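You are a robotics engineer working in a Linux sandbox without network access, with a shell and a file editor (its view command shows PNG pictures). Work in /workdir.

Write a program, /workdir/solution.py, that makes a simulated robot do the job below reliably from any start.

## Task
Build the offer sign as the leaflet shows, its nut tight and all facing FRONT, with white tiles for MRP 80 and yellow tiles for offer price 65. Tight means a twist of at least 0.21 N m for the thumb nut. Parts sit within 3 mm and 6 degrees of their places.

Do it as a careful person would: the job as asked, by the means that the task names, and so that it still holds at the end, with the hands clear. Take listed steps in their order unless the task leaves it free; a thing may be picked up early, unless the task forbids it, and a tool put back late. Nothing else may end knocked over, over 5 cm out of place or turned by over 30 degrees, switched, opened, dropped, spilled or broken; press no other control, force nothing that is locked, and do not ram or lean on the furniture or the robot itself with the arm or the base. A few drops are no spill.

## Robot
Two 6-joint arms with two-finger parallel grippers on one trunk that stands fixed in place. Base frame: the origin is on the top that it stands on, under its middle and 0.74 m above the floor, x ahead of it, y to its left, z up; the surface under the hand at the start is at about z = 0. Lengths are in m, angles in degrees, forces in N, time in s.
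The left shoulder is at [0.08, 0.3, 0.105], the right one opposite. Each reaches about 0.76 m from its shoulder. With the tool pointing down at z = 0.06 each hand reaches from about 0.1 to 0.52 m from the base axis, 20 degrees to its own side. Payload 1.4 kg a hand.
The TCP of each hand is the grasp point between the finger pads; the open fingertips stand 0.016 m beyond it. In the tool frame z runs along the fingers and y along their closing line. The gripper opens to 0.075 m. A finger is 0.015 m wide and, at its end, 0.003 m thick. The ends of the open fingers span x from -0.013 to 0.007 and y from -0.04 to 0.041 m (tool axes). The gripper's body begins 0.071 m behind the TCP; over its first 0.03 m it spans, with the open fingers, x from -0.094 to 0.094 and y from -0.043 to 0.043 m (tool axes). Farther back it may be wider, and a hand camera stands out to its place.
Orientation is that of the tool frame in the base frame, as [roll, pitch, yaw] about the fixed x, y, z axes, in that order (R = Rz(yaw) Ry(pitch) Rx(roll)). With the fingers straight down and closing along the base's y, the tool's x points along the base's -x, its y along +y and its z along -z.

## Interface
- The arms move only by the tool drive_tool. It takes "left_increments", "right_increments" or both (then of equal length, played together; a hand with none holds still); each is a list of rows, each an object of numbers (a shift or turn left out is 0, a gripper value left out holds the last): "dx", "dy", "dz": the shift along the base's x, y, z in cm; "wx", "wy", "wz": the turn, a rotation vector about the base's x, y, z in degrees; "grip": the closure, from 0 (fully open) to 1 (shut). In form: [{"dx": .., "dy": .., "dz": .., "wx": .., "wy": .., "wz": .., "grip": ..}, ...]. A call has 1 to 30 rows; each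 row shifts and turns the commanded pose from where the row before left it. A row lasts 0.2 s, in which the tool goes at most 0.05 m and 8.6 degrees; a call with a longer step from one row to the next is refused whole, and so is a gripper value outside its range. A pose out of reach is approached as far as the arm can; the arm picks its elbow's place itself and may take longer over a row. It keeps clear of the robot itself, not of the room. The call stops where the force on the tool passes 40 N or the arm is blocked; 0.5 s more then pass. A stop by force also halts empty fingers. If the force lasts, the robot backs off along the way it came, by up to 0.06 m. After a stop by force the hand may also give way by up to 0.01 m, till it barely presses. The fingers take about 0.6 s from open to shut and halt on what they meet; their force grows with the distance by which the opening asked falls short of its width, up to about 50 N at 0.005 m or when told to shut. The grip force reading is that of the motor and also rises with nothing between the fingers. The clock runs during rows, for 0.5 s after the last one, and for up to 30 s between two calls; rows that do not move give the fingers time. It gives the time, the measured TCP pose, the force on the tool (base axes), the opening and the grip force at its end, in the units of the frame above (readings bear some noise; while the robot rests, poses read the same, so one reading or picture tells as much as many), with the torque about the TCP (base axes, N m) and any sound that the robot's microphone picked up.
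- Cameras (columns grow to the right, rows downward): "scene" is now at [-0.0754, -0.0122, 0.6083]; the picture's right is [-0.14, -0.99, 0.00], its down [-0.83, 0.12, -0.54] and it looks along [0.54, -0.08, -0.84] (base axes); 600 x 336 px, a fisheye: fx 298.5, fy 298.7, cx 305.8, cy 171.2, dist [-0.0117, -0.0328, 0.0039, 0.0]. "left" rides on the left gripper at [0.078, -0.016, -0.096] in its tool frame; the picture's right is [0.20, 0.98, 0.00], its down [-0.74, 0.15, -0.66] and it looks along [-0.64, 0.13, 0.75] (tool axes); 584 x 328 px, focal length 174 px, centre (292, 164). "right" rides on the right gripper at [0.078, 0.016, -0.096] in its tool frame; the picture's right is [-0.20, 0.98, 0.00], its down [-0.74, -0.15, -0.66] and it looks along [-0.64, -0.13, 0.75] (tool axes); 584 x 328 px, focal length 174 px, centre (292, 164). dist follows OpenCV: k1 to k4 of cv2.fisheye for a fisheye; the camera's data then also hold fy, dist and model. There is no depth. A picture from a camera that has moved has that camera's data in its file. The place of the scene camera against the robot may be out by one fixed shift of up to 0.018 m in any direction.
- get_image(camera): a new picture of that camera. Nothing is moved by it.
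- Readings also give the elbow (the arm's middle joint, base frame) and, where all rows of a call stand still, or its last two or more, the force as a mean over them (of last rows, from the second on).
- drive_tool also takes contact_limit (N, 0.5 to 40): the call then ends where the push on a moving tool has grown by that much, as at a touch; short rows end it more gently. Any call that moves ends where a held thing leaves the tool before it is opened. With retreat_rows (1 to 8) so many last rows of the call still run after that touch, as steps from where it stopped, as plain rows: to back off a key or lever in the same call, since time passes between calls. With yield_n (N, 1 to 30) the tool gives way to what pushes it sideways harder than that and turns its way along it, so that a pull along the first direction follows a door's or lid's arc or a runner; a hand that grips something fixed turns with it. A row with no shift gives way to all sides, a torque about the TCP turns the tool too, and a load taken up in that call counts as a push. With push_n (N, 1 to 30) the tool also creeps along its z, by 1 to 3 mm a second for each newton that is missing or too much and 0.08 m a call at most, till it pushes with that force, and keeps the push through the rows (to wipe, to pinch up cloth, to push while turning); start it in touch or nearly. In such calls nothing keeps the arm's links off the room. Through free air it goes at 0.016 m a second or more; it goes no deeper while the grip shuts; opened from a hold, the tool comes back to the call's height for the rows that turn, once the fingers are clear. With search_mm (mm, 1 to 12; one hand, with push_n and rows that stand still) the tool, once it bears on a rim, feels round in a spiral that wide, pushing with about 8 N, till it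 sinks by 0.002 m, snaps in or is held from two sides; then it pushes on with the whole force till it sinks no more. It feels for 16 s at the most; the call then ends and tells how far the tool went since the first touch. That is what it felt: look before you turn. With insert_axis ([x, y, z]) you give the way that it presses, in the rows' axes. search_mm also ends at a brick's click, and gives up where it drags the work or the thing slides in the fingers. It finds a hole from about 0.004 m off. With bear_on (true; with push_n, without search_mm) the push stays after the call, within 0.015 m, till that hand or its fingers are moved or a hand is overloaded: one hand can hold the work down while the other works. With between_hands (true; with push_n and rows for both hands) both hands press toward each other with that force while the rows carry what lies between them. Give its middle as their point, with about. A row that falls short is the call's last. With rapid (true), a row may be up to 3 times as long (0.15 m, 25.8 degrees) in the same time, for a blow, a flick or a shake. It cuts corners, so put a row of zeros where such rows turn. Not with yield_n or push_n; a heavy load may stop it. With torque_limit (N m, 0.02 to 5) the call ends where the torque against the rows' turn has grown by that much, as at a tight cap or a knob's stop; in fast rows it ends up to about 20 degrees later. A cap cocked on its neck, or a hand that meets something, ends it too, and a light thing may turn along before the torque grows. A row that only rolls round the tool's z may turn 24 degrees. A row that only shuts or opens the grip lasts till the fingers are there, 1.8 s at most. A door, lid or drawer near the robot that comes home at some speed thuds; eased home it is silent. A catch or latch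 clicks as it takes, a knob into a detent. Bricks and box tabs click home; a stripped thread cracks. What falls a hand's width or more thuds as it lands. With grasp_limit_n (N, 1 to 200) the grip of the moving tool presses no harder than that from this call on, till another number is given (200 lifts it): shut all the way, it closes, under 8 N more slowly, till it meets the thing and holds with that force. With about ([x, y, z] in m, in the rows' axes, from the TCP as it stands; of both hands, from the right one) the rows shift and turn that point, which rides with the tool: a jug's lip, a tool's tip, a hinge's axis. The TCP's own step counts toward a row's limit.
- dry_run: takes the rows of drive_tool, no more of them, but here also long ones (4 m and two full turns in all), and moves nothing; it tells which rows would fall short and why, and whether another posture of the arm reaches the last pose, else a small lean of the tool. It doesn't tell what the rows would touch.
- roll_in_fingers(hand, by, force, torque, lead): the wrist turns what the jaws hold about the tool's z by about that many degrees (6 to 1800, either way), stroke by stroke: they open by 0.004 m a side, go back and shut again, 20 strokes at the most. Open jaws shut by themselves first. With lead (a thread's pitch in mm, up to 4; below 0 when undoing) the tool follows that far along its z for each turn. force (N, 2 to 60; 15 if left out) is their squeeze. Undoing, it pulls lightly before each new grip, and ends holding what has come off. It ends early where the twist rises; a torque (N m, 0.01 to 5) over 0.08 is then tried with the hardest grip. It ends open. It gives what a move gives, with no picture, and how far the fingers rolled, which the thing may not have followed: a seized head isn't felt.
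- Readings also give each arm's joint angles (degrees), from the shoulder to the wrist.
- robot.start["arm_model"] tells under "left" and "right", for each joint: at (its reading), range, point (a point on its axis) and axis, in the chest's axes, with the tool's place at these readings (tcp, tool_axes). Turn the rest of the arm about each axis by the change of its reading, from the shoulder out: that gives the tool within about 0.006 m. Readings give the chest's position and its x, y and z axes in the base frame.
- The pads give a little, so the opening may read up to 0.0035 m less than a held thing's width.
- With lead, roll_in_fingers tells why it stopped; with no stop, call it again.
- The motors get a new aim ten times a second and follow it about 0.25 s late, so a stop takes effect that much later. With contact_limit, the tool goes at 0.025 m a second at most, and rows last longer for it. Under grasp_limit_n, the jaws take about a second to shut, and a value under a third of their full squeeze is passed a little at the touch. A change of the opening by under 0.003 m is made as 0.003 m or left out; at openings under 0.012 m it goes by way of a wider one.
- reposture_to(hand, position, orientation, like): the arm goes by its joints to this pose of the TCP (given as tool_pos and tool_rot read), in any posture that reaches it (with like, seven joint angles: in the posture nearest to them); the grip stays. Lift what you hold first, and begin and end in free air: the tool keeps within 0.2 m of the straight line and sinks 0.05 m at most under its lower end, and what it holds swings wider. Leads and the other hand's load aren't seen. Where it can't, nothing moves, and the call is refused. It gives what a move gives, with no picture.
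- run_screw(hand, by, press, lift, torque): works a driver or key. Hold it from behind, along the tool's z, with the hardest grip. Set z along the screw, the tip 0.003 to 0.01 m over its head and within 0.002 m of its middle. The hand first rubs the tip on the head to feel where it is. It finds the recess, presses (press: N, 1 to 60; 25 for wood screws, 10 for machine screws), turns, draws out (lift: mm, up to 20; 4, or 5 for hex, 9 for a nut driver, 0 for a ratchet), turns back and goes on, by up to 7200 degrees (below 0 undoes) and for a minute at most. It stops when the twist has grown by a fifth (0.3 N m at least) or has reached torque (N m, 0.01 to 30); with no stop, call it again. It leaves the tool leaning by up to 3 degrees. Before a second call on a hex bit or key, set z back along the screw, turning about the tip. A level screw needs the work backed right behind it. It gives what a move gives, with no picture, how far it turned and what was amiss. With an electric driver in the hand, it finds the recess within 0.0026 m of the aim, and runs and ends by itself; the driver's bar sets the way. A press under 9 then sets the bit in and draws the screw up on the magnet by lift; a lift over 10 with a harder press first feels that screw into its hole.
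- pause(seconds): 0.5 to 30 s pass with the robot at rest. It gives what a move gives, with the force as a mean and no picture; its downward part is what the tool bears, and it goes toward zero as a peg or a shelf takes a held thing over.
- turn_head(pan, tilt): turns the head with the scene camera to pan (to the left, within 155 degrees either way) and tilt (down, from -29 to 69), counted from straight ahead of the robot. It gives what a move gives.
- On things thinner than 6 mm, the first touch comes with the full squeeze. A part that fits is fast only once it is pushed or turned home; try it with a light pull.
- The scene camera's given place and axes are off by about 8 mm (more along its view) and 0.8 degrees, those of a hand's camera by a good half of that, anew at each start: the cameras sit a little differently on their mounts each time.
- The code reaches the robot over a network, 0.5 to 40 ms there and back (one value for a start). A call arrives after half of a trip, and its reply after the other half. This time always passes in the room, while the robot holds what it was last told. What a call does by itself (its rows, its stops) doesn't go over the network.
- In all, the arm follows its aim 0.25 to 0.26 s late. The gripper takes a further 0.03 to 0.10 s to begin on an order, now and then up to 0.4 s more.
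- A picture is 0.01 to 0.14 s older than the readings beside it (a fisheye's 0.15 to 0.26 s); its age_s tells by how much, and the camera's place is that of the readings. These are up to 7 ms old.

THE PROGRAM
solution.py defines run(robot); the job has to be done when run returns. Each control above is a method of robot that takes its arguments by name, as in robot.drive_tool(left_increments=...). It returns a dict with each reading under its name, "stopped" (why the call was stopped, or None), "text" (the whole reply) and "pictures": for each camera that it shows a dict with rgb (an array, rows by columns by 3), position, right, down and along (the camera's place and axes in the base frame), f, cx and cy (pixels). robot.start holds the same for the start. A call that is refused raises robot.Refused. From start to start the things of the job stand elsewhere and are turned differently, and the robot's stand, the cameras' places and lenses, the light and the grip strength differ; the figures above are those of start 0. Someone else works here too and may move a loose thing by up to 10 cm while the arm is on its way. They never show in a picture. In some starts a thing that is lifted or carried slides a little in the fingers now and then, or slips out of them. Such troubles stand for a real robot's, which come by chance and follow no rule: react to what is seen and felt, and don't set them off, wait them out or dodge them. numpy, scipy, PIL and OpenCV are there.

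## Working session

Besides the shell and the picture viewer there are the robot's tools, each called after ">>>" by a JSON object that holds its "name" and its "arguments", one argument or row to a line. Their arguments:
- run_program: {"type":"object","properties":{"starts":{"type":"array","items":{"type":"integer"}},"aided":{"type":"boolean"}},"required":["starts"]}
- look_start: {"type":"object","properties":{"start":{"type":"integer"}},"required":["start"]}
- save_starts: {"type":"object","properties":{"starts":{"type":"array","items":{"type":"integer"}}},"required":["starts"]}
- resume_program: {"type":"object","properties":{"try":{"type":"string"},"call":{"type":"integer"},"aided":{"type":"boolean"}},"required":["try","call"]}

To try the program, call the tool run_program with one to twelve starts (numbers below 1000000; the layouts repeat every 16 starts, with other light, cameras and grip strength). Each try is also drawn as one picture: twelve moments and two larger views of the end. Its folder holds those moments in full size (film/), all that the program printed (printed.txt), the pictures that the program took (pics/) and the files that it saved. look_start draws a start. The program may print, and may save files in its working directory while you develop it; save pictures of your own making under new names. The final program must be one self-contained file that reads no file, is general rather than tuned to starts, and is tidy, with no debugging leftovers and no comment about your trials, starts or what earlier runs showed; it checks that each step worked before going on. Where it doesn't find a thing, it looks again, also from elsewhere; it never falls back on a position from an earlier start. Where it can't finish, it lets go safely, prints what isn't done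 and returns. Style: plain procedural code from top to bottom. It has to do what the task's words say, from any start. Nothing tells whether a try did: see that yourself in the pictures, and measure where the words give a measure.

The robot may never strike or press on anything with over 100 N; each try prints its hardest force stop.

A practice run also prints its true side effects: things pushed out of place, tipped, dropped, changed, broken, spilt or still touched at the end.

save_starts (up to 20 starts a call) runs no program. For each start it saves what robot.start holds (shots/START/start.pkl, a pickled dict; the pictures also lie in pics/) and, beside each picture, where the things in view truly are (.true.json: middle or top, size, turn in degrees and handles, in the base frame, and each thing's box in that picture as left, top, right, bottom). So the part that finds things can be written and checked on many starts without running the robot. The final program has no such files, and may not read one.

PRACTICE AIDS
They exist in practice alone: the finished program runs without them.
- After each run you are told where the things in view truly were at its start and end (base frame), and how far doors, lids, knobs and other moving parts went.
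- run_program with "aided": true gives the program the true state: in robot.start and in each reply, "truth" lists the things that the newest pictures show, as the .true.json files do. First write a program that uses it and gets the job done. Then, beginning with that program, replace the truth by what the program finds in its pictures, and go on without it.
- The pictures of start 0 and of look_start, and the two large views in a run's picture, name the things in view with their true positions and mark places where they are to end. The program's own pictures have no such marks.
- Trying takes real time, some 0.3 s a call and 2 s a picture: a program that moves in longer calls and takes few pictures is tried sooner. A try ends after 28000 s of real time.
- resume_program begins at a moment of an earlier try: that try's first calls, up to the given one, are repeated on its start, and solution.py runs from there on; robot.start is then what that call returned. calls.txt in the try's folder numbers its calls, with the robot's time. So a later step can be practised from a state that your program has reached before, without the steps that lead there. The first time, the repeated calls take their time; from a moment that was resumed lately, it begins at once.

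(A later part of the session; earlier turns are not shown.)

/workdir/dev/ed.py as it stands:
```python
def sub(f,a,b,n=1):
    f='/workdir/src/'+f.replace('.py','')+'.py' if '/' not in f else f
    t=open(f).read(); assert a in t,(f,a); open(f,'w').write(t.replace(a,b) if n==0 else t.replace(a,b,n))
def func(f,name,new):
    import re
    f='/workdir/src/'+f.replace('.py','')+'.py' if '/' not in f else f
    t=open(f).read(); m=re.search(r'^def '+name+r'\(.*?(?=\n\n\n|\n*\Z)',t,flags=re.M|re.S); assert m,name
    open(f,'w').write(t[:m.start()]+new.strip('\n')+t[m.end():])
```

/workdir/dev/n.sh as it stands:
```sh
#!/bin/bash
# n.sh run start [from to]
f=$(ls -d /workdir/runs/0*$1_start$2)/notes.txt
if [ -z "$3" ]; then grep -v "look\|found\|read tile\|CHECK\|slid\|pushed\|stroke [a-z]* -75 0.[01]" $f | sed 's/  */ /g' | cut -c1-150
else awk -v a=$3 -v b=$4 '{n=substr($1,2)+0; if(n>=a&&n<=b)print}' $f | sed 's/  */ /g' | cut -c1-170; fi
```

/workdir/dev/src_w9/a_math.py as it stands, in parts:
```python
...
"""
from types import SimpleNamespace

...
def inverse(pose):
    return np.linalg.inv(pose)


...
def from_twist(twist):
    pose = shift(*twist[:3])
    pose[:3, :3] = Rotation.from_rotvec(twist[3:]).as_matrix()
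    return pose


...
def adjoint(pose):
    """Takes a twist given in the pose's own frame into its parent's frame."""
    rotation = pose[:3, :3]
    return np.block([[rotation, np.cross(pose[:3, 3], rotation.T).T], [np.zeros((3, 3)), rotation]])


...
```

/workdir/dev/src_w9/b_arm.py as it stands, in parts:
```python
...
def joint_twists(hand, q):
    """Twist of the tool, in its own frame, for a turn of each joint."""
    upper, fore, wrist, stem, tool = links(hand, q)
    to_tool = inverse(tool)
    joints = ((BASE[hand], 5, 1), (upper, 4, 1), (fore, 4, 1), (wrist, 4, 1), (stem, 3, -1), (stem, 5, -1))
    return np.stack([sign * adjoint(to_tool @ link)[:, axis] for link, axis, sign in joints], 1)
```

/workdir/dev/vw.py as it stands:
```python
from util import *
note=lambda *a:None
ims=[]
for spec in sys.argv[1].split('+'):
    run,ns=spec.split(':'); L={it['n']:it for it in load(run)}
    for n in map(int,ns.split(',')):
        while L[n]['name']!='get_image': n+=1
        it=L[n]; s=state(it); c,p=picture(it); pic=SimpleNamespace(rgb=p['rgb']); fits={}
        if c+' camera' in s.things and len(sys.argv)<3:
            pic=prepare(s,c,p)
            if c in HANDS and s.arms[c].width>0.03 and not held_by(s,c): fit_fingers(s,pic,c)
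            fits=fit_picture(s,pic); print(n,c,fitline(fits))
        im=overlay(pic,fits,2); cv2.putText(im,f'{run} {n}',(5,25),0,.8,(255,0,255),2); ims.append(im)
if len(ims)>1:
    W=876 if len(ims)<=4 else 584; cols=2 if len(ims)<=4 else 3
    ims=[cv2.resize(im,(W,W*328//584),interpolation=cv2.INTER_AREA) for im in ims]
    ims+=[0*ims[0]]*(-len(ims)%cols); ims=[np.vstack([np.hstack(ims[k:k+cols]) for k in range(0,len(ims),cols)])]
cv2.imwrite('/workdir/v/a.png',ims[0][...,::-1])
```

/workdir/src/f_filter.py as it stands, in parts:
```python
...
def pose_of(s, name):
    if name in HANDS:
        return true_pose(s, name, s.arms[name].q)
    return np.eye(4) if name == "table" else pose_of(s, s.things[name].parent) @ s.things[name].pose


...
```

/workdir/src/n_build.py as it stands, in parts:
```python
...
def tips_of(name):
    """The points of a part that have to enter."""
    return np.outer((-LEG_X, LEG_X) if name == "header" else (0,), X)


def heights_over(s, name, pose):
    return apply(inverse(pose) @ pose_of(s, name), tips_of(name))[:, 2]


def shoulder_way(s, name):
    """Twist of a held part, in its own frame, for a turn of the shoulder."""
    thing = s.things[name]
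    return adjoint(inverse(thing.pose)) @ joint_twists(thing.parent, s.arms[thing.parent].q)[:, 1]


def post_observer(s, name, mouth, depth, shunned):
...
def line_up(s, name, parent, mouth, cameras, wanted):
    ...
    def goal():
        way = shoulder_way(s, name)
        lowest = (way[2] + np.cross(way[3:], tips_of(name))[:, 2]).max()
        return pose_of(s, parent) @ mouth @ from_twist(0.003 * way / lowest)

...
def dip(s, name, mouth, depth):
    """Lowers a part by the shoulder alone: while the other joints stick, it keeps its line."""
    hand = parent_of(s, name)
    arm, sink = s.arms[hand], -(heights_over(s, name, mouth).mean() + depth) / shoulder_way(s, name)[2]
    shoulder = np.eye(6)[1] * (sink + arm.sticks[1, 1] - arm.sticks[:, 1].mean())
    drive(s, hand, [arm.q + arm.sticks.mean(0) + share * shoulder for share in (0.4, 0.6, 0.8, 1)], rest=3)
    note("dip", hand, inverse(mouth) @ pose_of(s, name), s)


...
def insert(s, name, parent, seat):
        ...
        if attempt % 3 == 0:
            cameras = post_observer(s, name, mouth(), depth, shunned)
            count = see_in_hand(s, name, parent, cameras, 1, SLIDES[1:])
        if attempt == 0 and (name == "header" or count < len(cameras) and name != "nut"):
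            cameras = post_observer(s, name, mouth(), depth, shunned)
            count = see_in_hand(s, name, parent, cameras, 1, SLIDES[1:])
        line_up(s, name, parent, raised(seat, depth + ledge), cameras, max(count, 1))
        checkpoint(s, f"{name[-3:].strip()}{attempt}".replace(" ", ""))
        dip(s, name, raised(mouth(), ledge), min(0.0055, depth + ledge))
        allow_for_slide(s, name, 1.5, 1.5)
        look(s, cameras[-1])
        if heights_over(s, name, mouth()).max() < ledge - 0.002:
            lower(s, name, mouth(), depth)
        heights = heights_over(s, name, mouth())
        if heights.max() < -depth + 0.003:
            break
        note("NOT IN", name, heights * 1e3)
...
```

```bash
cd /workdir/dev && sed -i 's/^from types import SimpleNamespace/from contextlib import suppress\n&/' ../src/a_math.py; ./n.sh 29 38 625 690 | grep -v CHECK| cut -c1-140 | head -30;  ./n.sh 29 38 | tail -12 | cut -c1-140; python vw.py 29/38:674,675,677,686
```

```text
#626 885s look left foot:1.00 rail:0.87 rack:0.83 head:0.73 nut:0.69 t1:0.98 t3:0.77 t4:0.66
#628 889s look left foot:1.00 rail:0.83 rack:0.75 head:0.67 nut:0.69 t1:0.98 t3:0.72 t4:0.59
#629 891s look right foot:0.68 rail:1.00 rack:1.00 stan:0.95 head:0.87 nut:0.67 t0:0.51 t1:0.92 t2:0.94 t3:0.78 t4:1.00 t5:1.00
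#631 895s look left foot:0.92 rail:0.81 rack:0.73 head:0.72 nut:0.57 t1:0.99 t3:0.72 t4:0.62
#632 897s look right foot:0.64 rail:0.98 rack:0.98 head:0.95 nut:0.62 t0:0.89 t1:1.00 t2:1.00 t3:0.86 t4:0.89 t5:0.98
#644 906s look left foot:0.95 rail:0.80 rack:0.77 head:0.62 nut:0.89 t0:0.56 t1:1.00 t3:0.44! t4:0.24!
#645 907s look right foot:0.73 rail:1.00 rack:1.00 head:0.92 nut:0.64 t0:0.76 t1:1.00 t2:1.00 t3:0.85 t4:0.89 t5:1.00
#645 907s lined header [ 0.4 0.5 0.1 -0.1 0.5 -0. ] err [ 6.9 -5.5 -0.3 0.4]
#655 913s look left foot:1.00 rail:0.87 rack:0.63 head:0.66 nut:0.75 t0:0.56 t1:0.99 t3:0.52 t4:0.16!
#656 914s look right foot:0.75 rail:0.98 rack:0.98 head:0.90 nut:0.66 t0:0.80 t1:1.00 t2:1.00 t3:1.00 t4:0.95 t5:0.99
#656 914s lined header [-0.2 -0.1 0.4 -0.1 0.4 -0.1] err [ 6.2 -4.9 0.1 0.4]
#657 916s dip left [ 0.7 0. -1.3 -0.1 0.8 -0. ] F=[-1.8 3.8 -1.1] T=[-0.2, -0.07, -0.01] w=7.5
#658 916s look right foot:0.58 rail:0.98 rack:1.00 head:0.93 nut:0.66 t0:0.84 t1:1.00 t2:1.00 t3:0.93 t4:0.89 t5:0.94
#658 916s NOT IN header [ 0.57 -2.94]
#671 926s look left foot:1.00 rail:0.87 rack:0.58 head:0.57 nut:0.82 t0:0.56 t1:0.99 t3:0.44! t4:0.20!
#672 927s look right foot:0.67 rail:0.98 rack:0.98 head:0.95 nut:0.62 t0:0.80 t1:1.00 t2:1.00 t3:0.95 t4:0.95 t5:0.99
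#672 927s lined header [ 0.2 -0. 0.9 -0.2 0.5 -0. ] err [ 6.3 -5.3 -0.5 0.5]
#674 929s look left foot:1.00 rail:0.90 rack:0.64 head:0.62 nut:0.91 t0:0.56 t1:0.99 t3:0.48 t4:0.20!
#675 931s look right foot:0.75 rail:0.98 rack:0.98 head:0.94 nut:0.67 t0:0.80 t1:1.00 t2:1.00 t3:0.95 t4:0.95 t5:0.95
#675 931s lined header [ 0.3 -0. 0.8 -0.2 0.4 -0.1] err [ 6.3 -5.4 -0.5 0.4]
#676 932s dip left [ 0.1 0.1 -4.8 -0.6 1.8 -0. ] F=[-1.7 2.8 -1.3] T=[0.03, 0.0, -0.03] w=7.5
#677 933s look right foot:0.67 rail:0.97 rack:1.00 head:0.92 nut:0.64 t0:0.80 t1:1.00 t2:1.00 t3:0.93 t4:1.00 t5:1.00
#677 933s NOT IN header [-0.78 -9.37]
#683 939s look left foot:0.95 rail:0.83 rack:0.73 head:0.62 nut:0.83 t0:0.56 t1:0.99 t3:0.44! t4:0.16!
#684 940s look right foot:0.75 rail:0.98 rack:0.98 head:0.94 nut:0.71 t0:0.84 t1:1.00 t2:1.00 t3:0.95 t4:0.95 t5:0.99
#684 940s lined header [ 0.2 -0.1 1.1 -0.2 0.3 0. ] err [ 6.2 -5.2 -0.2 -0.4]
#685 941s look left foot:0.95 rail:0.87 rack:0.73 head:0.62 nut:0.83 t0:0.56 t1:0.99 t3:0.52 t4:0.20!
#686 942s look right foot:0.67 rail:0.97 rack:1.00 head:0.94 nut:0.67 t0:0.84 t1:1.00 t2:1.00 t3:0.95 t4:0.95 t5:0.99
#686 942s lined header [ 0.2 -0.1 1.1 -0.2 0.3 0. ] err [ 6.2 -5.2 -0.2 -0.4]
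#687 943s dip left [-0. 0.3 -4.3 -0.5 1.6 0.1] F=[-1.7 2. -2.1] T=[-0.03, -0.02, 0.03] w=7.5
#1385 1479s NOT IN header [-1.81 -8.24]
#1393 1485s lined header [-0.4 0.2 1. -0.9 0.5 -0. ] err [ 5.4 -5.4 -0.1 -0.5]
#1405 1493s lined header [-0.4 -0.6 0.6 -0.9 0.6 -0.2] err [ 5.7 -5.5 -0.6 0.4]
#1417 1501s lined header [ 0.4 -0.4 0.6 -1. 0.6 -0.2] err [ 4.9 -5.2 -0.6 0.4]
#1429 1508s lined header [ 0.2 -0.6 0.9 -1. 0.5 -0.1] err [ 5.7 -5.1 -0.3 0.4]
#1440 1516s dip left [ 0.7 -0.5 -4.5 -1.3 1.8 -0.2] F=[-0.2 1.7 0.1] T=[0.06, 0.01, -0.04] w=7.5
#1441 1517s NOT IN header [ -1.52 -13.25]
#1450 1523s lined header [ 0.6 0.3 2.3 -0.4 0.1 0.2] err [ 5.7 -5.3 -1.8 -0.2]
#1462 1531s lined header [-0.2 -0.1 0.5 -0.5 0.5 0.1] err [ 5.2 -4.7 -0.6 -0.3]
#1463 1532s dip left [-0.5 0.6 -5.8 -1. 2.1 0.2] F=[-1.7 0.8 -1.1] T=[0.05, 0.02, 0.07] w=7.5
#1465 1534s lower left -17.4 [ 0.7 -0.9 -17.8 -0.2 0.2 -0.1] F=[ 3.7 -2.4 4.3] T=[0.1, 0.09, 0.0] w=7.5
#1470 1538s placed header [ 0. -0.1 0. 0.1 -0. -0.1] err [ 5.6 -4.4 0.1 -0.5]
674 left foot:1.00 rail:0.90 rack:0.64 head:0.62 nut:0.91 t0:0.56 t1:0.99 t3:0.48 t4:0.20!
675 right foot:0.75 rail:0.98 rack:0.98 head:0.94 nut:0.67 t0:0.80 t1:1.00 t2:1.00 t3:0.95 t4:0.95 t5:0.95
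677 right foot:0.67 rail:0.97 rack:1.00 head:0.92 nut:0.64 t0:0.80 t1:1.00 t2:1.00 t3:0.93 t4:1.00 t5:1.00
686 right foot:0.67 rail:0.97 rack:1.00 head:0.94 nut:0.67 t0:0.84 t1:1.00 t2:1.00 t3:0.95 t4:0.95 t5:0.99
```

View /workdir/v/a.png

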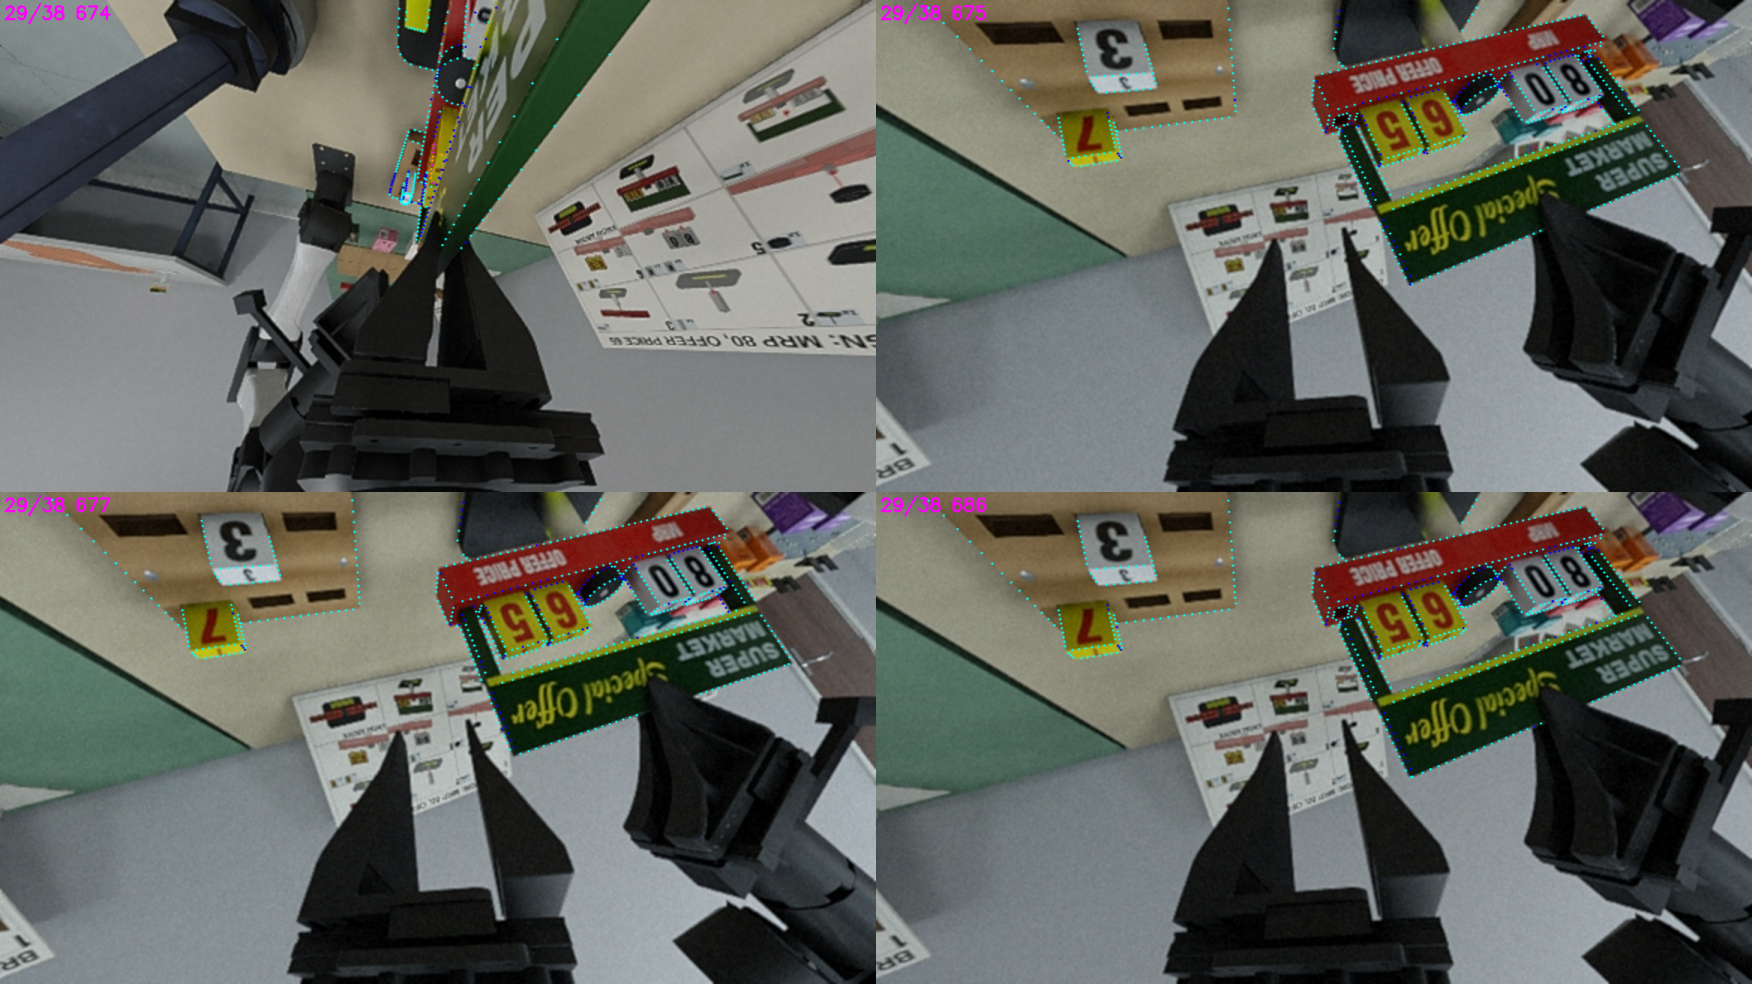

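```bash
cd /workdir/dev && python - <<'E'
from ed import *
sub('n_build.py','''def shoulder_way(s, name):
    """Twist of a held part, in its own frame, for a turn of the shoulder."""
    thing = s.things[name]
    return adjoint(inverse(thing.pose)) @ joint_twists(thing.parent, s.arms[thing.parent].q)[:, 1]
''','''def shoulder_way(s, name):
    """Twist of a held part, in its own frame, and the rise of its tips, for a turn of the shoulder."""
    thing = s.things[name]
    way = adjoint(inverse(thing.pose)) @ joint_twists(thing.parent, s.arms[thing.parent].q)[:, 1]
    return way, way[2] + np.cross(way[3:], tips_of(name))[:, 2]
''')
sub('n_build.py','''        way = shoulder_way(s, name)
        lowest = (way[2] + np.cross(way[3:], tips_of(name))[:, 2]).max()
        return pose_of(s, parent) @ mouth @ from_twist(0.003 * way / lowest)''','''        way, rises = shoulder_way(s, name)
        return pose_of(s, parent) @ mouth @ from_twist(0.003 * way / rises.max())''')
sub('n_build.py','''    arm, sink = s.arms[hand], -(heights_over(s, name, mouth).mean() + depth) / shoulder_way(s, name)[2]
''','''    arm, sink = s.arms[hand], (-(heights_over(s, name, mouth) + depth) / shoulder_way(s, name)[1]).max()
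''')
sub('n_build.py','min(0.0055, depth + ledge))','min(0.0042 if name == "header" else 0.0055, depth + ledge))')
E
cd .. && python build.py dev/hook.py
```

```text
(no output)
```

>>> {"name": "run_program", "arguments": {
  "starts": [6,39,38,37,42,43,44,45],
  "aided": true
}}

```text
start 6: the program ran to its end; ended at 1509 s after 1096 calls; force stops 0; side effects: none; picture: runs/031_start6/film.png
truly, at the start (base frame, m): sign foot middle [0.286, 0.032, 0.068], turned -171.0 degrees; sign column middle [0.382, 0.36, 0.035], turned 127.0 degrees; price rail middle [0.283, -0.069, 0.017], turned -180.0 degrees; zero tile middle [0.19, -0.14, 0.037], turned -90.0 degrees; eight tile middle [0.19, -0.24, 0.037], turned -90.0 degrees; five tile middle [0.26, -0.14, 0.037], turned -90.0 degrees; six tile middle [0.26, -0.19, 0.037], turned -90.0 degrees; header board middle [0.285, 0.278, 0.071], turned 0.0 degrees; thumb nut middle [0.232, 0.19, 0.008], turned -90.0 degrees; seven tile middle [0.26, -0.24, 0.037], turned -90.0 degrees; flush block carton middle [0.399, 0.51, 0.035], turned -88.0 degrees; rose soap carton middle [0.321, 0.51, 0.043], turned -93.0 degrees; three tile middle [0.19, -0.19, 0.037], turned -90.0 degrees; oats carton middle [0.295, -0.525, 0.02], turned -87.0 degrees; moth ball carton middle [0.243, 0.51, 0.037], turned -89.0 degrees; salt carton middle [0.195, -0.525, 0.018], turned -94.0 degrees
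truly, at the end (base frame, m): sign foot middle [0.172, 0.07, 0.068], turned -94.0 degrees; sign column middle [0.172, 0.071, 0.051], turned 41.0 degrees; price rail middle [0.171, 0.07, 0.103], turned -94.0 degrees; zero tile middle [0.175, 0.122, 0.135], turned -94.0 degrees; eight tile middle [0.179, 0.163, 0.135], turned -94.0 degrees; five tile middle [0.165, -0.024, 0.135], turned -94.0 degrees; six tile middle [0.168, 0.018, 0.135], turned -94.0 degrees; header board middle [0.285, 0.275, 0.071], turned 0.0 degrees; thumb nut middle [0.172, 0.07, 0.128], turned -119.0 degrees; rose soap carton middle [0.321, 0.51, 0.043], turned -93.0 degrees; moth ball carton middle [0.243, 0.51, 0.037], turned -89.0 degrees; air freshener carton middle [0.165, 0.51, 0.039], turned -86.0 degrees; flush block carton middle [0.399, 0.51, 0.035], turned -88.0 degrees; oats carton middle [0.295, -0.525, 0.02], turned -87.0 degrees; salt carton middle [0.195, -0.525, 0.018], turned -94.0 degrees; rose soap carton middle [0.321, 0.605, 0.043], turned -88.0 degrees
truly, parts that move: brown carton left top flap turns from 90 (shut) to 0 (open) degrees: 0 at the start, 0 to 0 on the way, 0 at the end
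Setback: the rail slipped out
Setback: the header doesn't show where it was
Setback: the header doesn't show where it was
Setback: the header doesn't show where it was
Setback: the header doesn't show where it was
Setback: the header doesn't show where it was
Setback: the header doesn't show where it was
Setback: the header doesn't show where it was
Setback: the header doesn't show where it was
Not done: mount failed

start 39: the program ran to its end; ended at 958 s after 647 calls; force stops 0; side effects: sign tile eight is still touched; picture: runs/031_start39/film.png
truly, at the start (base frame, m): sign foot middle [0.166, 0.052, 0.068], turned 90.0 degrees; sign column middle [0.382, -0.04, 0.035], turned -171.0 degrees; price rail middle [0.438, 0.038, 0.017], turned 92.0 degrees; zero tile middle [0.19, -0.14, 0.037], turned -90.0 degrees; eight tile middle [0.19, -0.24, 0.037], turned -90.0 degrees; five tile middle [0.26, -0.14, 0.037], turned -90.0 degrees; six tile middle [0.26, -0.19, 0.037], turned -90.0 degrees; header board middle [0.285, 0.278, 0.071], turned 0.0 degrees; thumb nut middle [0.287, 0.078, 0.008], turned -7.0 degrees; seven tile middle [0.26, -0.24, 0.037], turned -90.0 degrees; flush block carton middle [0.399, 0.51, 0.035], turned -88.0 degrees; rose soap carton middle [0.321, 0.51, 0.043], turned -93.0 degrees; three tile middle [0.19, -0.19, 0.037], turned -90.0 degrees; oats carton middle [0.295, -0.525, 0.02], turned -87.0 degrees; moth ball carton middle [0.243, 0.51, 0.037], turned -89.0 degrees; leaflet middle [0.571, -0.059, 0.133], turned -90.0 degrees
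truly, at the end (base frame, m): sign foot middle [0.19, 0.037, 0.068], turned -24.0 degrees; sign column middle [0.189, 0.038, 0.051], turned 178.0 degrees; price rail middle [0.189, 0.038, 0.103], turned -24.0 degrees; zero tile middle [0.19, -0.14, 0.037], turned -90.0 degrees; eight tile middle [0.104, 0.076, 0.152], turned -24.0 degrees; five tile middle [0.26, -0.14, 0.037], turned -90.0 degrees; six tile middle [0.26, -0.19, 0.037], turned -90.0 degrees; header board middle [0.285, 0.278, 0.071], turned 0.0 degrees; thumb nut middle [0.19, 0.037, 0.128], turned -103.0 degrees; rose soap carton middle [0.321, 0.51, 0.043], turned -93.0 degrees; flush block carton middle [0.399, 0.51, 0.035], turned -88.0 degrees; moth ball carton middle [0.243, 0.51, 0.037], turned -89.0 degrees; rose soap carton middle [0.321, 0.605, 0.043], turned -88.0 degrees; flush block carton middle [0.399, 0.605, 0.035], turned -92.0 degrees; three tile middle [0.19, -0.19, 0.037], turned -90.0 degrees; seven tile middle [0.26, -0.24, 0.037], turned -90.0 degrees
truly, parts that move: brown carton left wall turns from 90 (shut) to 0 (open) degrees: 2 at the start, 2 to 2 on the way, 2 at the end; brown carton left top flap turns from 90 (shut) to 0 (open) degrees: 0 at the start, 0 to 0 on the way, 0 at the end
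Setback: the tile 2 can't be made out in the fingers
Setback: the tile 2 can't be made out in the fingers
Setback: the tile 2 can't be made out in the fingers
Setback: the tile 2 can't be made out in the fingers
Setback: the tile 2 can't be made out in the fingers
Setback: the tile 2 can't be made out in the fingers
Setback: the tile 2 can't be made out in the fingers
Setback: the tile 2 can't be made out in the fingers
Not done: mount failed

start 38: the program ran to its end; ended at 1199 s after 743 calls; force stops 0; side effects: none; picture: runs/031_start38/film.png
truly, at the start (base frame, m): sign foot middle [0.286, 0.032, 0.068], turned -171.0 degrees; sign column middle [0.382, 0.36, 0.035], turned 127.0 degrees; price rail middle [0.283, -0.069, 0.017], turned -180.0 degrees; zero tile middle [0.19, -0.14, 0.037], turned -90.0 degrees; eight tile middle [0.19, -0.24, 0.037], turned -90.0 degrees; five tile middle [0.26, -0.14, 0.037], turned -90.0 degrees; six tile middle [0.26, -0.19, 0.037], turned -90.0 degrees; header board middle [0.285, 0.278, 0.071], turned 0.0 degrees; thumb nut middle [0.232, 0.19, 0.008], turned -90.0 degrees; seven tile middle [0.26, -0.24, 0.037], turned -90.0 degrees; flush block carton middle [0.399, 0.51, 0.035], turned -88.0 degrees; rose soap carton middle [0.321, 0.51, 0.043], turned -93.0 degrees; three tile middle [0.19, -0.19, 0.037], turned -90.0 degrees; oats carton middle [0.295, -0.525, 0.02], turned -87.0 degrees; moth ball carton middle [0.243, 0.51, 0.037], turned -89.0 degrees; salt carton middle [0.195, -0.525, 0.018], turned -94.0 degrees
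truly, at the end (base frame, m): sign foot middle [0.17, 0.032, 0.068], turned -72.0 degrees; sign column middle [0.169, 0.033, 0.051], turned 55.0 degrees; price rail middle [0.169, 0.031, 0.103], turned -72.0 degrees; zero tile middle [0.153, 0.081, 0.135], turned -71.0 degrees; eight tile middle [0.14, 0.121, 0.135], turned -72.0 degrees; five tile middle [0.199, -0.057, 0.135], turned -71.0 degrees; six tile middle [0.186, -0.017, 0.135], turned -72.0 degrees; header board middle [0.169, 0.031, 0.169], turned -72.0 degrees; thumb nut middle [0.17, 0.032, 0.128], turned -150.0 degrees; rose soap carton middle [0.321, 0.51, 0.043], turned -93.0 degrees; flush block carton middle [0.399, 0.51, 0.035], turned -88.0 degrees; moth ball carton middle [0.243, 0.51, 0.037], turned -89.0 degrees; oats carton middle [0.295, -0.525, 0.02], turned -87.0 degrees; rose soap carton middle [0.321, 0.605, 0.043], turned -88.0 degrees; flush block carton middle [0.399, 0.605, 0.035], turned -92.0 degrees; salt carton middle [0.195, -0.525, 0.018], turned -94.0 degrees
truly, parts that move: brown carton left top flap turns from 90 (shut) to 0 (open) degrees: 0 at the start, 0 to 0 on the way, 0 at the end; brown carton left wall turns from 90 (shut) to 0 (open) degrees: 2 at the start, 2 to 2 on the way, 2 at the end
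Setback: something has been moved

start 37: the program ran to its end; ended at 1072 s after 746 calls; force stops 0; side effects: sign tile eight is still touched; picture: runs/031_start37/film.png
truly, at the start (base frame, m): sign foot middle [0.349, -0.065, 0.068], turned 176.0 degrees; sign column middle [0.349, 0.051, 0.035], turned 30.0 degrees; price rail middle [0.142, -0.099, 0.017], turned 107.0 degrees; zero tile middle [0.24, -0.19, 0.037], turned -90.0 degrees; eight tile middle [0.24, -0.29, 0.037], turned -90.0 degrees; five tile middle [0.31, -0.19, 0.037], turned -90.0 degrees; six tile middle [0.31, -0.24, 0.037], turned -90.0 degrees; header board middle [0.335, 0.222, 0.071], turned 0.0 degrees; thumb nut middle [0.244, 0.073, 0.008], turned 46.0 degrees; seven tile middle [0.31, -0.29, 0.037], turned -90.0 degrees; three tile middle [0.24, -0.24, 0.037], turned -90.0 degrees; rose soap carton middle [0.371, 0.46, 0.043], turned -93.0 degrees; flush block carton middle [0.449, 0.46, 0.035], turned -88.0 degrees; moth ball carton middle [0.293, 0.46, 0.037], turned -89.0 degrees; air freshener carton middle [0.215, 0.46, 0.039], turned -86.0 degrees; rose soap carton middle [0.371, 0.555, 0.043], turned -88.0 degrees
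truly, at the end (base frame, m): sign foot middle [0.202, 0.083, 0.068], turned -51.0 degrees; sign column middle [0.203, 0.083, 0.051], turned 2.0 degrees; price rail middle [0.202, 0.084, 0.103], turned -51.0 degrees; zero tile middle [0.24, -0.19, 0.037], turned -90.0 degrees; eight tile middle [0.144, 0.156, 0.156], turned -50.0 degrees; five tile middle [0.31, -0.19, 0.037], turned -90.0 degrees; six tile middle [0.31, -0.24, 0.037], turned -90.0 degrees; header board middle [0.335, 0.222, 0.071], turned 0.0 degrees; thumb nut middle [0.202, 0.083, 0.128], turned 38.0 degrees; rose soap carton middle [0.371, 0.46, 0.043], turned -93.0 degrees; moth ball carton middle [0.293, 0.46, 0.037], turned -89.0 degrees; rose soap carton middle [0.371, 0.555, 0.043], turned -88.0 degrees; moth ball carton middle [0.293, 0.555, 0.037], turned -93.0 degrees; air freshener carton middle [0.215, 0.46, 0.039], turned -86.0 degrees; flush block carton middle [0.449, 0.46, 0.035], turned -88.0 degrees; air freshener carton middle [0.215, 0.555, 0.039], turned -89.0 degrees
truly, parts that move: brown carton left top flap turns from 90 (shut) to 0 (open) degrees: 0 at the start, 0 to 0 on the way, 0 at the end
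Setback: something has been moved
Setback: the tile 2 can't be made out in the fingers
Setback: the tile 2 can't be made out in the fingers
Setback: the tile 2 can't be made out in the fingers
Setback: the tile 2 can't be made out in the fingers
Setback: the tile 2 can't be made out in the fingers
Setback: the tile 2 can't be made out in the fingers
Setback: the tile 2 can't be made out in the fingers
Setback: the tile 2 can't be made out in the fingers
Not done: mount failed

start 42: the program ran to its end; ended at 1046 s after 660 calls; force stops 0; side effects: none; picture: runs/031_start42/film.png
truly, at the start (base frame, m): sign foot middle [0.254, -0.202, 0.068], turned -12.0 degrees; sign column middle [0.163, -0.331, 0.035], turned 130.0 degrees; price rail middle [0.453, -0.243, 0.017], turned -86.0 degrees; zero tile middle [0.29, -0.34, 0.037], turned -90.0 degrees; five tile middle [0.36, -0.34, 0.037], turned -90.0 degrees; six tile middle [0.36, -0.39, 0.037], turned -90.0 degrees; header board middle [0.385, 0.075, 0.071], turned 0.0 degrees; thumb nut middle [0.246, -0.022, 0.008], turned 82.0 degrees; rose soap carton middle [0.421, 0.31, 0.043], turned -93.0 degrees; moth ball carton middle [0.343, 0.31, 0.037], turned -89.0 degrees; flush block carton middle [0.499, 0.31, 0.035], turned -88.0 degrees; rose soap carton middle [0.421, 0.405, 0.043], turned -88.0 degrees; moth ball carton middle [0.343, 0.405, 0.037], turned -93.0 degrees; air freshener carton middle [0.265, 0.31, 0.039], turned -86.0 degrees; three tile middle [0.29, -0.39, 0.037], turned -90.0 degrees; seven tile middle [0.36, -0.44, 0.037], turned -90.0 degrees
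truly, at the end (base frame, m): sign foot middle [0.257, -0.162, 0.068], turned -4.0 degrees; sign column middle [0.257, -0.162, 0.051], turned -27.0 degrees; price rail middle [0.258, -0.163, 0.103], turned -4.0 degrees; zero tile middle [0.206, -0.159, 0.135], turned -4.0 degrees; eight tile middle [0.164, -0.157, 0.135], turned -4.0 degrees; five tile middle [0.351, -0.169, 0.135], turned -4.0 degrees; six tile middle [0.309, -0.166, 0.135], turned -4.0 degrees; header board middle [0.258, -0.163, 0.169], turned -4.0 degrees; thumb nut middle [0.257, -0.162, 0.128], turned 72.0 degrees; moth ball carton middle [0.343, 0.405, 0.037], turned -93.0 degrees; rose soap carton middle [0.421, 0.405, 0.043], turned -88.0 degrees; air freshener carton middle [0.265, 0.405, 0.039], turned -89.0 degrees; seven tile middle [0.36, -0.44, 0.037], turned -90.0 degrees; three tile middle [0.29, -0.39, 0.037], turned -90.0 degrees; moth ball carton middle [0.343, 0.31, 0.037], turned -89.0 degrees; rose soap carton middle [0.421, 0.31, 0.043], turned -93.0 degrees

start 43: the program ran to its end; ended at 1079 s after 704 calls; force stops 0; side effects: none; picture: runs/031_start43/film.png
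truly, at the start (base frame, m): sign foot middle [0.32, -0.145, 0.068], turned 82.0 degrees; sign column middle [0.181, -0.178, 0.035], turned -78.0 degrees; price rail middle [0.441, -0.243, 0.017], turned 99.0 degrees; zero tile middle [0.29, -0.34, 0.037], turned -90.0 degrees; eight tile middle [0.29, -0.44, 0.037], turned -90.0 degrees; five tile middle [0.36, -0.34, 0.037], turned -90.0 degrees; six tile middle [0.36, -0.39, 0.037], turned -90.0 degrees; header board middle [0.385, 0.075, 0.071], turned 0.0 degrees; thumb nut middle [0.244, -0.018, 0.008], turned 56.0 degrees; rose soap carton middle [0.421, 0.31, 0.043], turned -93.0 degrees; moth ball carton middle [0.343, 0.31, 0.037], turned -89.0 degrees; flush block carton middle [0.499, 0.31, 0.035], turned -88.0 degrees; rose soap carton middle [0.421, 0.405, 0.043], turned -88.0 degrees; moth ball carton middle [0.343, 0.405, 0.037], turned -93.0 degrees; air freshener carton middle [0.265, 0.31, 0.039], turned -86.0 degrees; three tile middle [0.29, -0.39, 0.037], turned -90.0 degrees
truly, at the end (base frame, m): sign foot middle [0.276, -0.136, 0.068], turned 82.0 degrees; sign column middle [0.276, -0.137, 0.051], turned -42.0 degrees; price rail middle [0.275, -0.136, 0.103], turned 82.0 degrees; zero tile middle [0.269, -0.188, 0.135], turned 83.0 degrees; eight tile middle [0.264, -0.229, 0.135], turned 82.0 degrees; five tile middle [0.288, -0.042, 0.135], turned 82.0 degrees; six tile middle [0.282, -0.085, 0.135], turned 83.0 degrees; header board middle [0.275, -0.136, 0.169], turned 82.0 degrees; thumb nut middle [0.276, -0.136, 0.128], turned 67.0 degrees; moth ball carton middle [0.343, 0.405, 0.037], turned -93.0 degrees; rose soap carton middle [0.421, 0.405, 0.043], turned -88.0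 degrees; air freshener carton middle [0.265, 0.405, 0.039], turned -89.0 degrees; seven tile middle [0.36, -0.44, 0.037], turned -90.0 degrees; three tile middle [0.29, -0.39, 0.037], turned -90.0 degrees; moth ball carton middle [0.343, 0.31, 0.037], turned -89.0 degrees; rose soap carton middle [0.421, 0.31, 0.043], turned -93.0 degrees
Setback: something has been moved

start 44: the program ran to its end; ended at 1479 s after 991 calls; force stops 0; side effects: none; picture: runs/031_start44/film.png
truly, at the start (base frame, m): sign foot middle [0.21, 0.082, 0.068], turned 142.0 degrees; sign column middle [0.265, -0.113, 0.035], turned -36.0 degrees; price rail middle [0.464, -0.178, 0.017], turned 110.0 degrees; zero tile middle [0.29, -0.19, 0.037], turned -90.0 degrees; eight tile middle [0.29, -0.29, 0.037], turned -90.0 degrees; five tile middle [0.36, -0.19, 0.037], turned -90.0 degrees; six tile middle [0.36, -0.24, 0.037], turned -90.0 degrees; header board middle [0.385, 0.222, 0.071], turned 0.0 degrees; thumb nut middle [0.367, 0.073, 0.008], turned -118.0 degrees; seven tile middle [0.36, -0.29, 0.037], turned -90.0 degrees; three tile middle [0.29, -0.24, 0.037], turned -90.0 degrees; rose soap carton middle [0.421, 0.46, 0.043], turned -93.0 degrees; moth ball carton middle [0.343, 0.46, 0.037], turned -89.0 degrees; flush block carton middle [0.499, 0.46, 0.035], turned -88.0 degrees; air freshener carton middle [0.265, 0.46, 0.039], turned -86.0 degrees; rose soap carton middle [0.421, 0.555, 0.043], turned -88.0 degrees
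truly, at the end (base frame, m): sign foot middle [0.199, -0.011, 0.068], turned -123.0 degrees; sign column middle [0.199, -0.011, 0.051], turned -24.0 degrees; price rail middle [0.2, -0.011, 0.103], turned -124.0 degrees; zero tile middle [0.229, 0.033, 0.135], turned -124.0 degrees; eight tile middle [0.253, 0.067, 0.135], turned -124.0 degrees; five tile middle [0.148, -0.09, 0.135], turned -124.0 degrees; six tile middle [0.172, -0.054, 0.135], turned -124.0 degrees; header board middle [0.2, -0.011, 0.169], turned -124.0 degrees; thumb nut middle [0.199, -0.011, 0.128], turned -128.0 degrees; moth ball carton middle [0.343, 0.46, 0.037], turned -89.0 degrees; air freshener carton middle [0.265, 0.46, 0.039], turned -86.0 degrees; rose soap carton middle [0.421, 0.46, 0.043], turned -93.0 degrees; moth ball carton middle [0.343, 0.555, 0.037], turned -93.0 degrees; air freshener carton middle [0.265, 0.555, 0.039], turned -89.0 degrees; rose soap carton middle [0.421, 0.555, 0.043], turned -88.0 degrees; oats carton middle [0.395, -0.575, 0.02], turned -87.0 degrees
truly, parts that move: brown carton left wall turns from 90 (shut) to 0 (open) degrees: 2 at the start, 2 to 2 on the way, 2 at the end; brown carton left top flap turns from 90 (shut) to 0 (open) degrees: 0 at the start, 0 to 0 on the way, 0 at the end
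Setback: the nut can't be made out in the fingers
Setback: the nut can't be made out in the fingers
Setback: the nut can't be made out in the fingers
Setback: the nut can't be made out in the fingers
Setback: the nut can't be made out in the fingers
Setback: the nut can't be made out in the fingers

start 45: the program ran to its end; ended at 907 s after 567 calls; force stops 0; side effects: none; picture: runs/031_start45/film.png
truly, at the start (base frame, m): sign foot middle [0.21, 0.008, 0.068], turned -59.0 degrees; sign column middle [0.455, 0.366, 0.035], turned -69.0 degrees; price rail middle [0.485, -0.129, 0.017], turned -92.0 degrees; zero tile middle [0.29, -0.14, 0.037], turned -90.0 degrees; eight tile middle [0.29, -0.24, 0.037], turned -90.0 degrees; five tile middle [0.36, -0.14, 0.037], turned -90.0 degrees; six tile middle [0.36, -0.19, 0.037], turned -90.0 degrees; header board middle [0.385, 0.275, 0.071], turned 0.0 degrees; thumb nut middle [0.399, 0.13, 0.008], turned 32.0 degrees; seven tile middle [0.36, -0.24, 0.037], turned -90.0 degrees; three tile middle [0.29, -0.19, 0.037], turned -90.0 degrees; rose soap carton middle [0.421, 0.51, 0.043], turned -93.0 degrees; moth ball carton middle [0.343, 0.51, 0.037], turned -89.0 degrees; oats carton middle [0.395, -0.525, 0.02], turned -87.0 degrees; flush block carton middle [0.499, 0.51, 0.035], turned -88.0 degrees; air freshener carton middle [0.265, 0.51, 0.039], turned -86.0 degrees
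truly, at the end (base frame, m): sign foot middle [0.153, 0.03, 0.068], turned -60.0 degrees; sign column middle [0.152, 0.03, 0.051], turned -129.0 degrees; price rail middle [0.153, 0.03, 0.103], turned -60.0 degrees; zero tile middle [0.128, 0.075, 0.135], turned -60.0 degrees; eight tile middle [0.107, 0.111, 0.135], turned -60.0 degrees; five tile middle [0.2, -0.052, 0.135], turned -60.0 degrees; six tile middle [0.179, -0.015, 0.135], turned -60.0 degrees; header board middle [0.158, 0.032, 0.169], turned -60.0 degrees; thumb nut middle [0.153, 0.03, 0.128], turned -33.0 degrees; moth ball carton middle [0.343, 0.51, 0.037], turned -89.0 degrees; air freshener carton middle [0.265, 0.51, 0.039], turned -86.0 degrees; rose soap carton middle [0.421, 0.51, 0.043], turned -93.0 degrees; salt carton middle [0.295, -0.525, 0.018], turned -94.0 degrees; oats carton middle [0.395, -0.525, 0.02], turned -87.0 degrees; moth ball carton middle [0.343, 0.605, 0.037], turned -93.0 degrees; rose soap carton middle [0.421, 0.605, 0.043], turned -88.0 degrees
truly, parts that move: brown carton left wall turns from 90 (shut) to 0 (open) degrees: 2 at the start, 2 to 2 on the way, 2 at the end; brown carton left top flap turns from 90 (shut) to 0 (open) degrees: 0 at the start, 0 to 0 on the way, 0 at the end; brown carton left bottom flap turns from 90 (shut) to 0 (open) degrees: 0 at the start, 0 to 0 on the way, 0 at the end
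```

```bash
cd /workdir; ls; wc -l src/*; ls dev; cat dev/n.sh; ls runs 2>/dev/null | tail -5
```

```text
build.py
dev
pics
runs
shots
solution.py
src
start0
v
    87 src/a_math.py
   101 src/b_arm.py
   155 src/c_parts.py
    39 src/d_hand.py
   129 src/e_pic.py
   170 src/f_filter.py
   157 src/g_fit.py
   146 src/h_find.py
   141 src/i_move.py
   201 src/j_plan.py
   172 src/k_seek.py
   219 src/l_hold.py
   309 src/m_site.py
   378 src/n_build.py
  2404 total
B12.pkl
B8.pkl
B8b.pkl
L8.pkl
ba.py
c1.py
c2.py
c3.py
c4.py
cal.py
calib.py
common.py
digits.pkl
e1.py
e2.py
ed.py
f1.py
f2.py
f3.py
f4.py
f5.py
f6.py
f7.py
f8.py
geo.py
hook.py
k1.py
k2.py
k3.py
k4.py
k5.py
kin.py
kin0.py
lay0.pkl
lay1.pkl
lay10.pkl
lay11.pkl
lay12.pkl
lay13.pkl
lay14.pkl
lay15.pkl
lay2.pkl
lay3.pkl
lay4.pkl
lay5.pkl
lay6.pkl
lay7.pkl
lay8.pkl
lay9.pkl
lg.py
mont.py
mot0.py
mounts.pkl
n.sh
new.txt
old.txt
s1.py
s2.py
s3.py
s4.py
s5.py
s6.py
src_w3
src_w7
src_w8
src_w9
t1.py
t10.py
t11.py
t12.py
t13.py
t14.py
t15.py
t16.py
t2.py
t3.py
t4.py
t5.py
t6.py
t7.py
t8.py
t8o.py
t9.py
tr.py
util.py
util_old.py
vw.py
x1.py
x2.py
x3.py
x3lib.py
x4.py
x5.py
x6.py
x6lib.py
x7.py
x8.py
x_rep.py
x_replay.py
x_weigh.py
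y1.py
y2.py
zv.py
#!/bin/bash
# n.sh run start [from to]
f=$(ls -d /workdir/runs/0*$1_start$2)/notes.txt
if [ -z "$3" ]; then grep -v "look\|found\|read tile\|CHECK\|slid\|pushed\|stroke [a-z]* -75 0.[01]" $f | sed 's/  */ /g' | cut -c1-150
else awk -v a=$3 -v b=$4 '{n=substr($1,2)+0; if(n>=a&&n<=b)print}' $f | sed 's/  */ /g' | cut -c1-170; fi
031_start42
031_start43
031_start44
031_start45
031_start6
```

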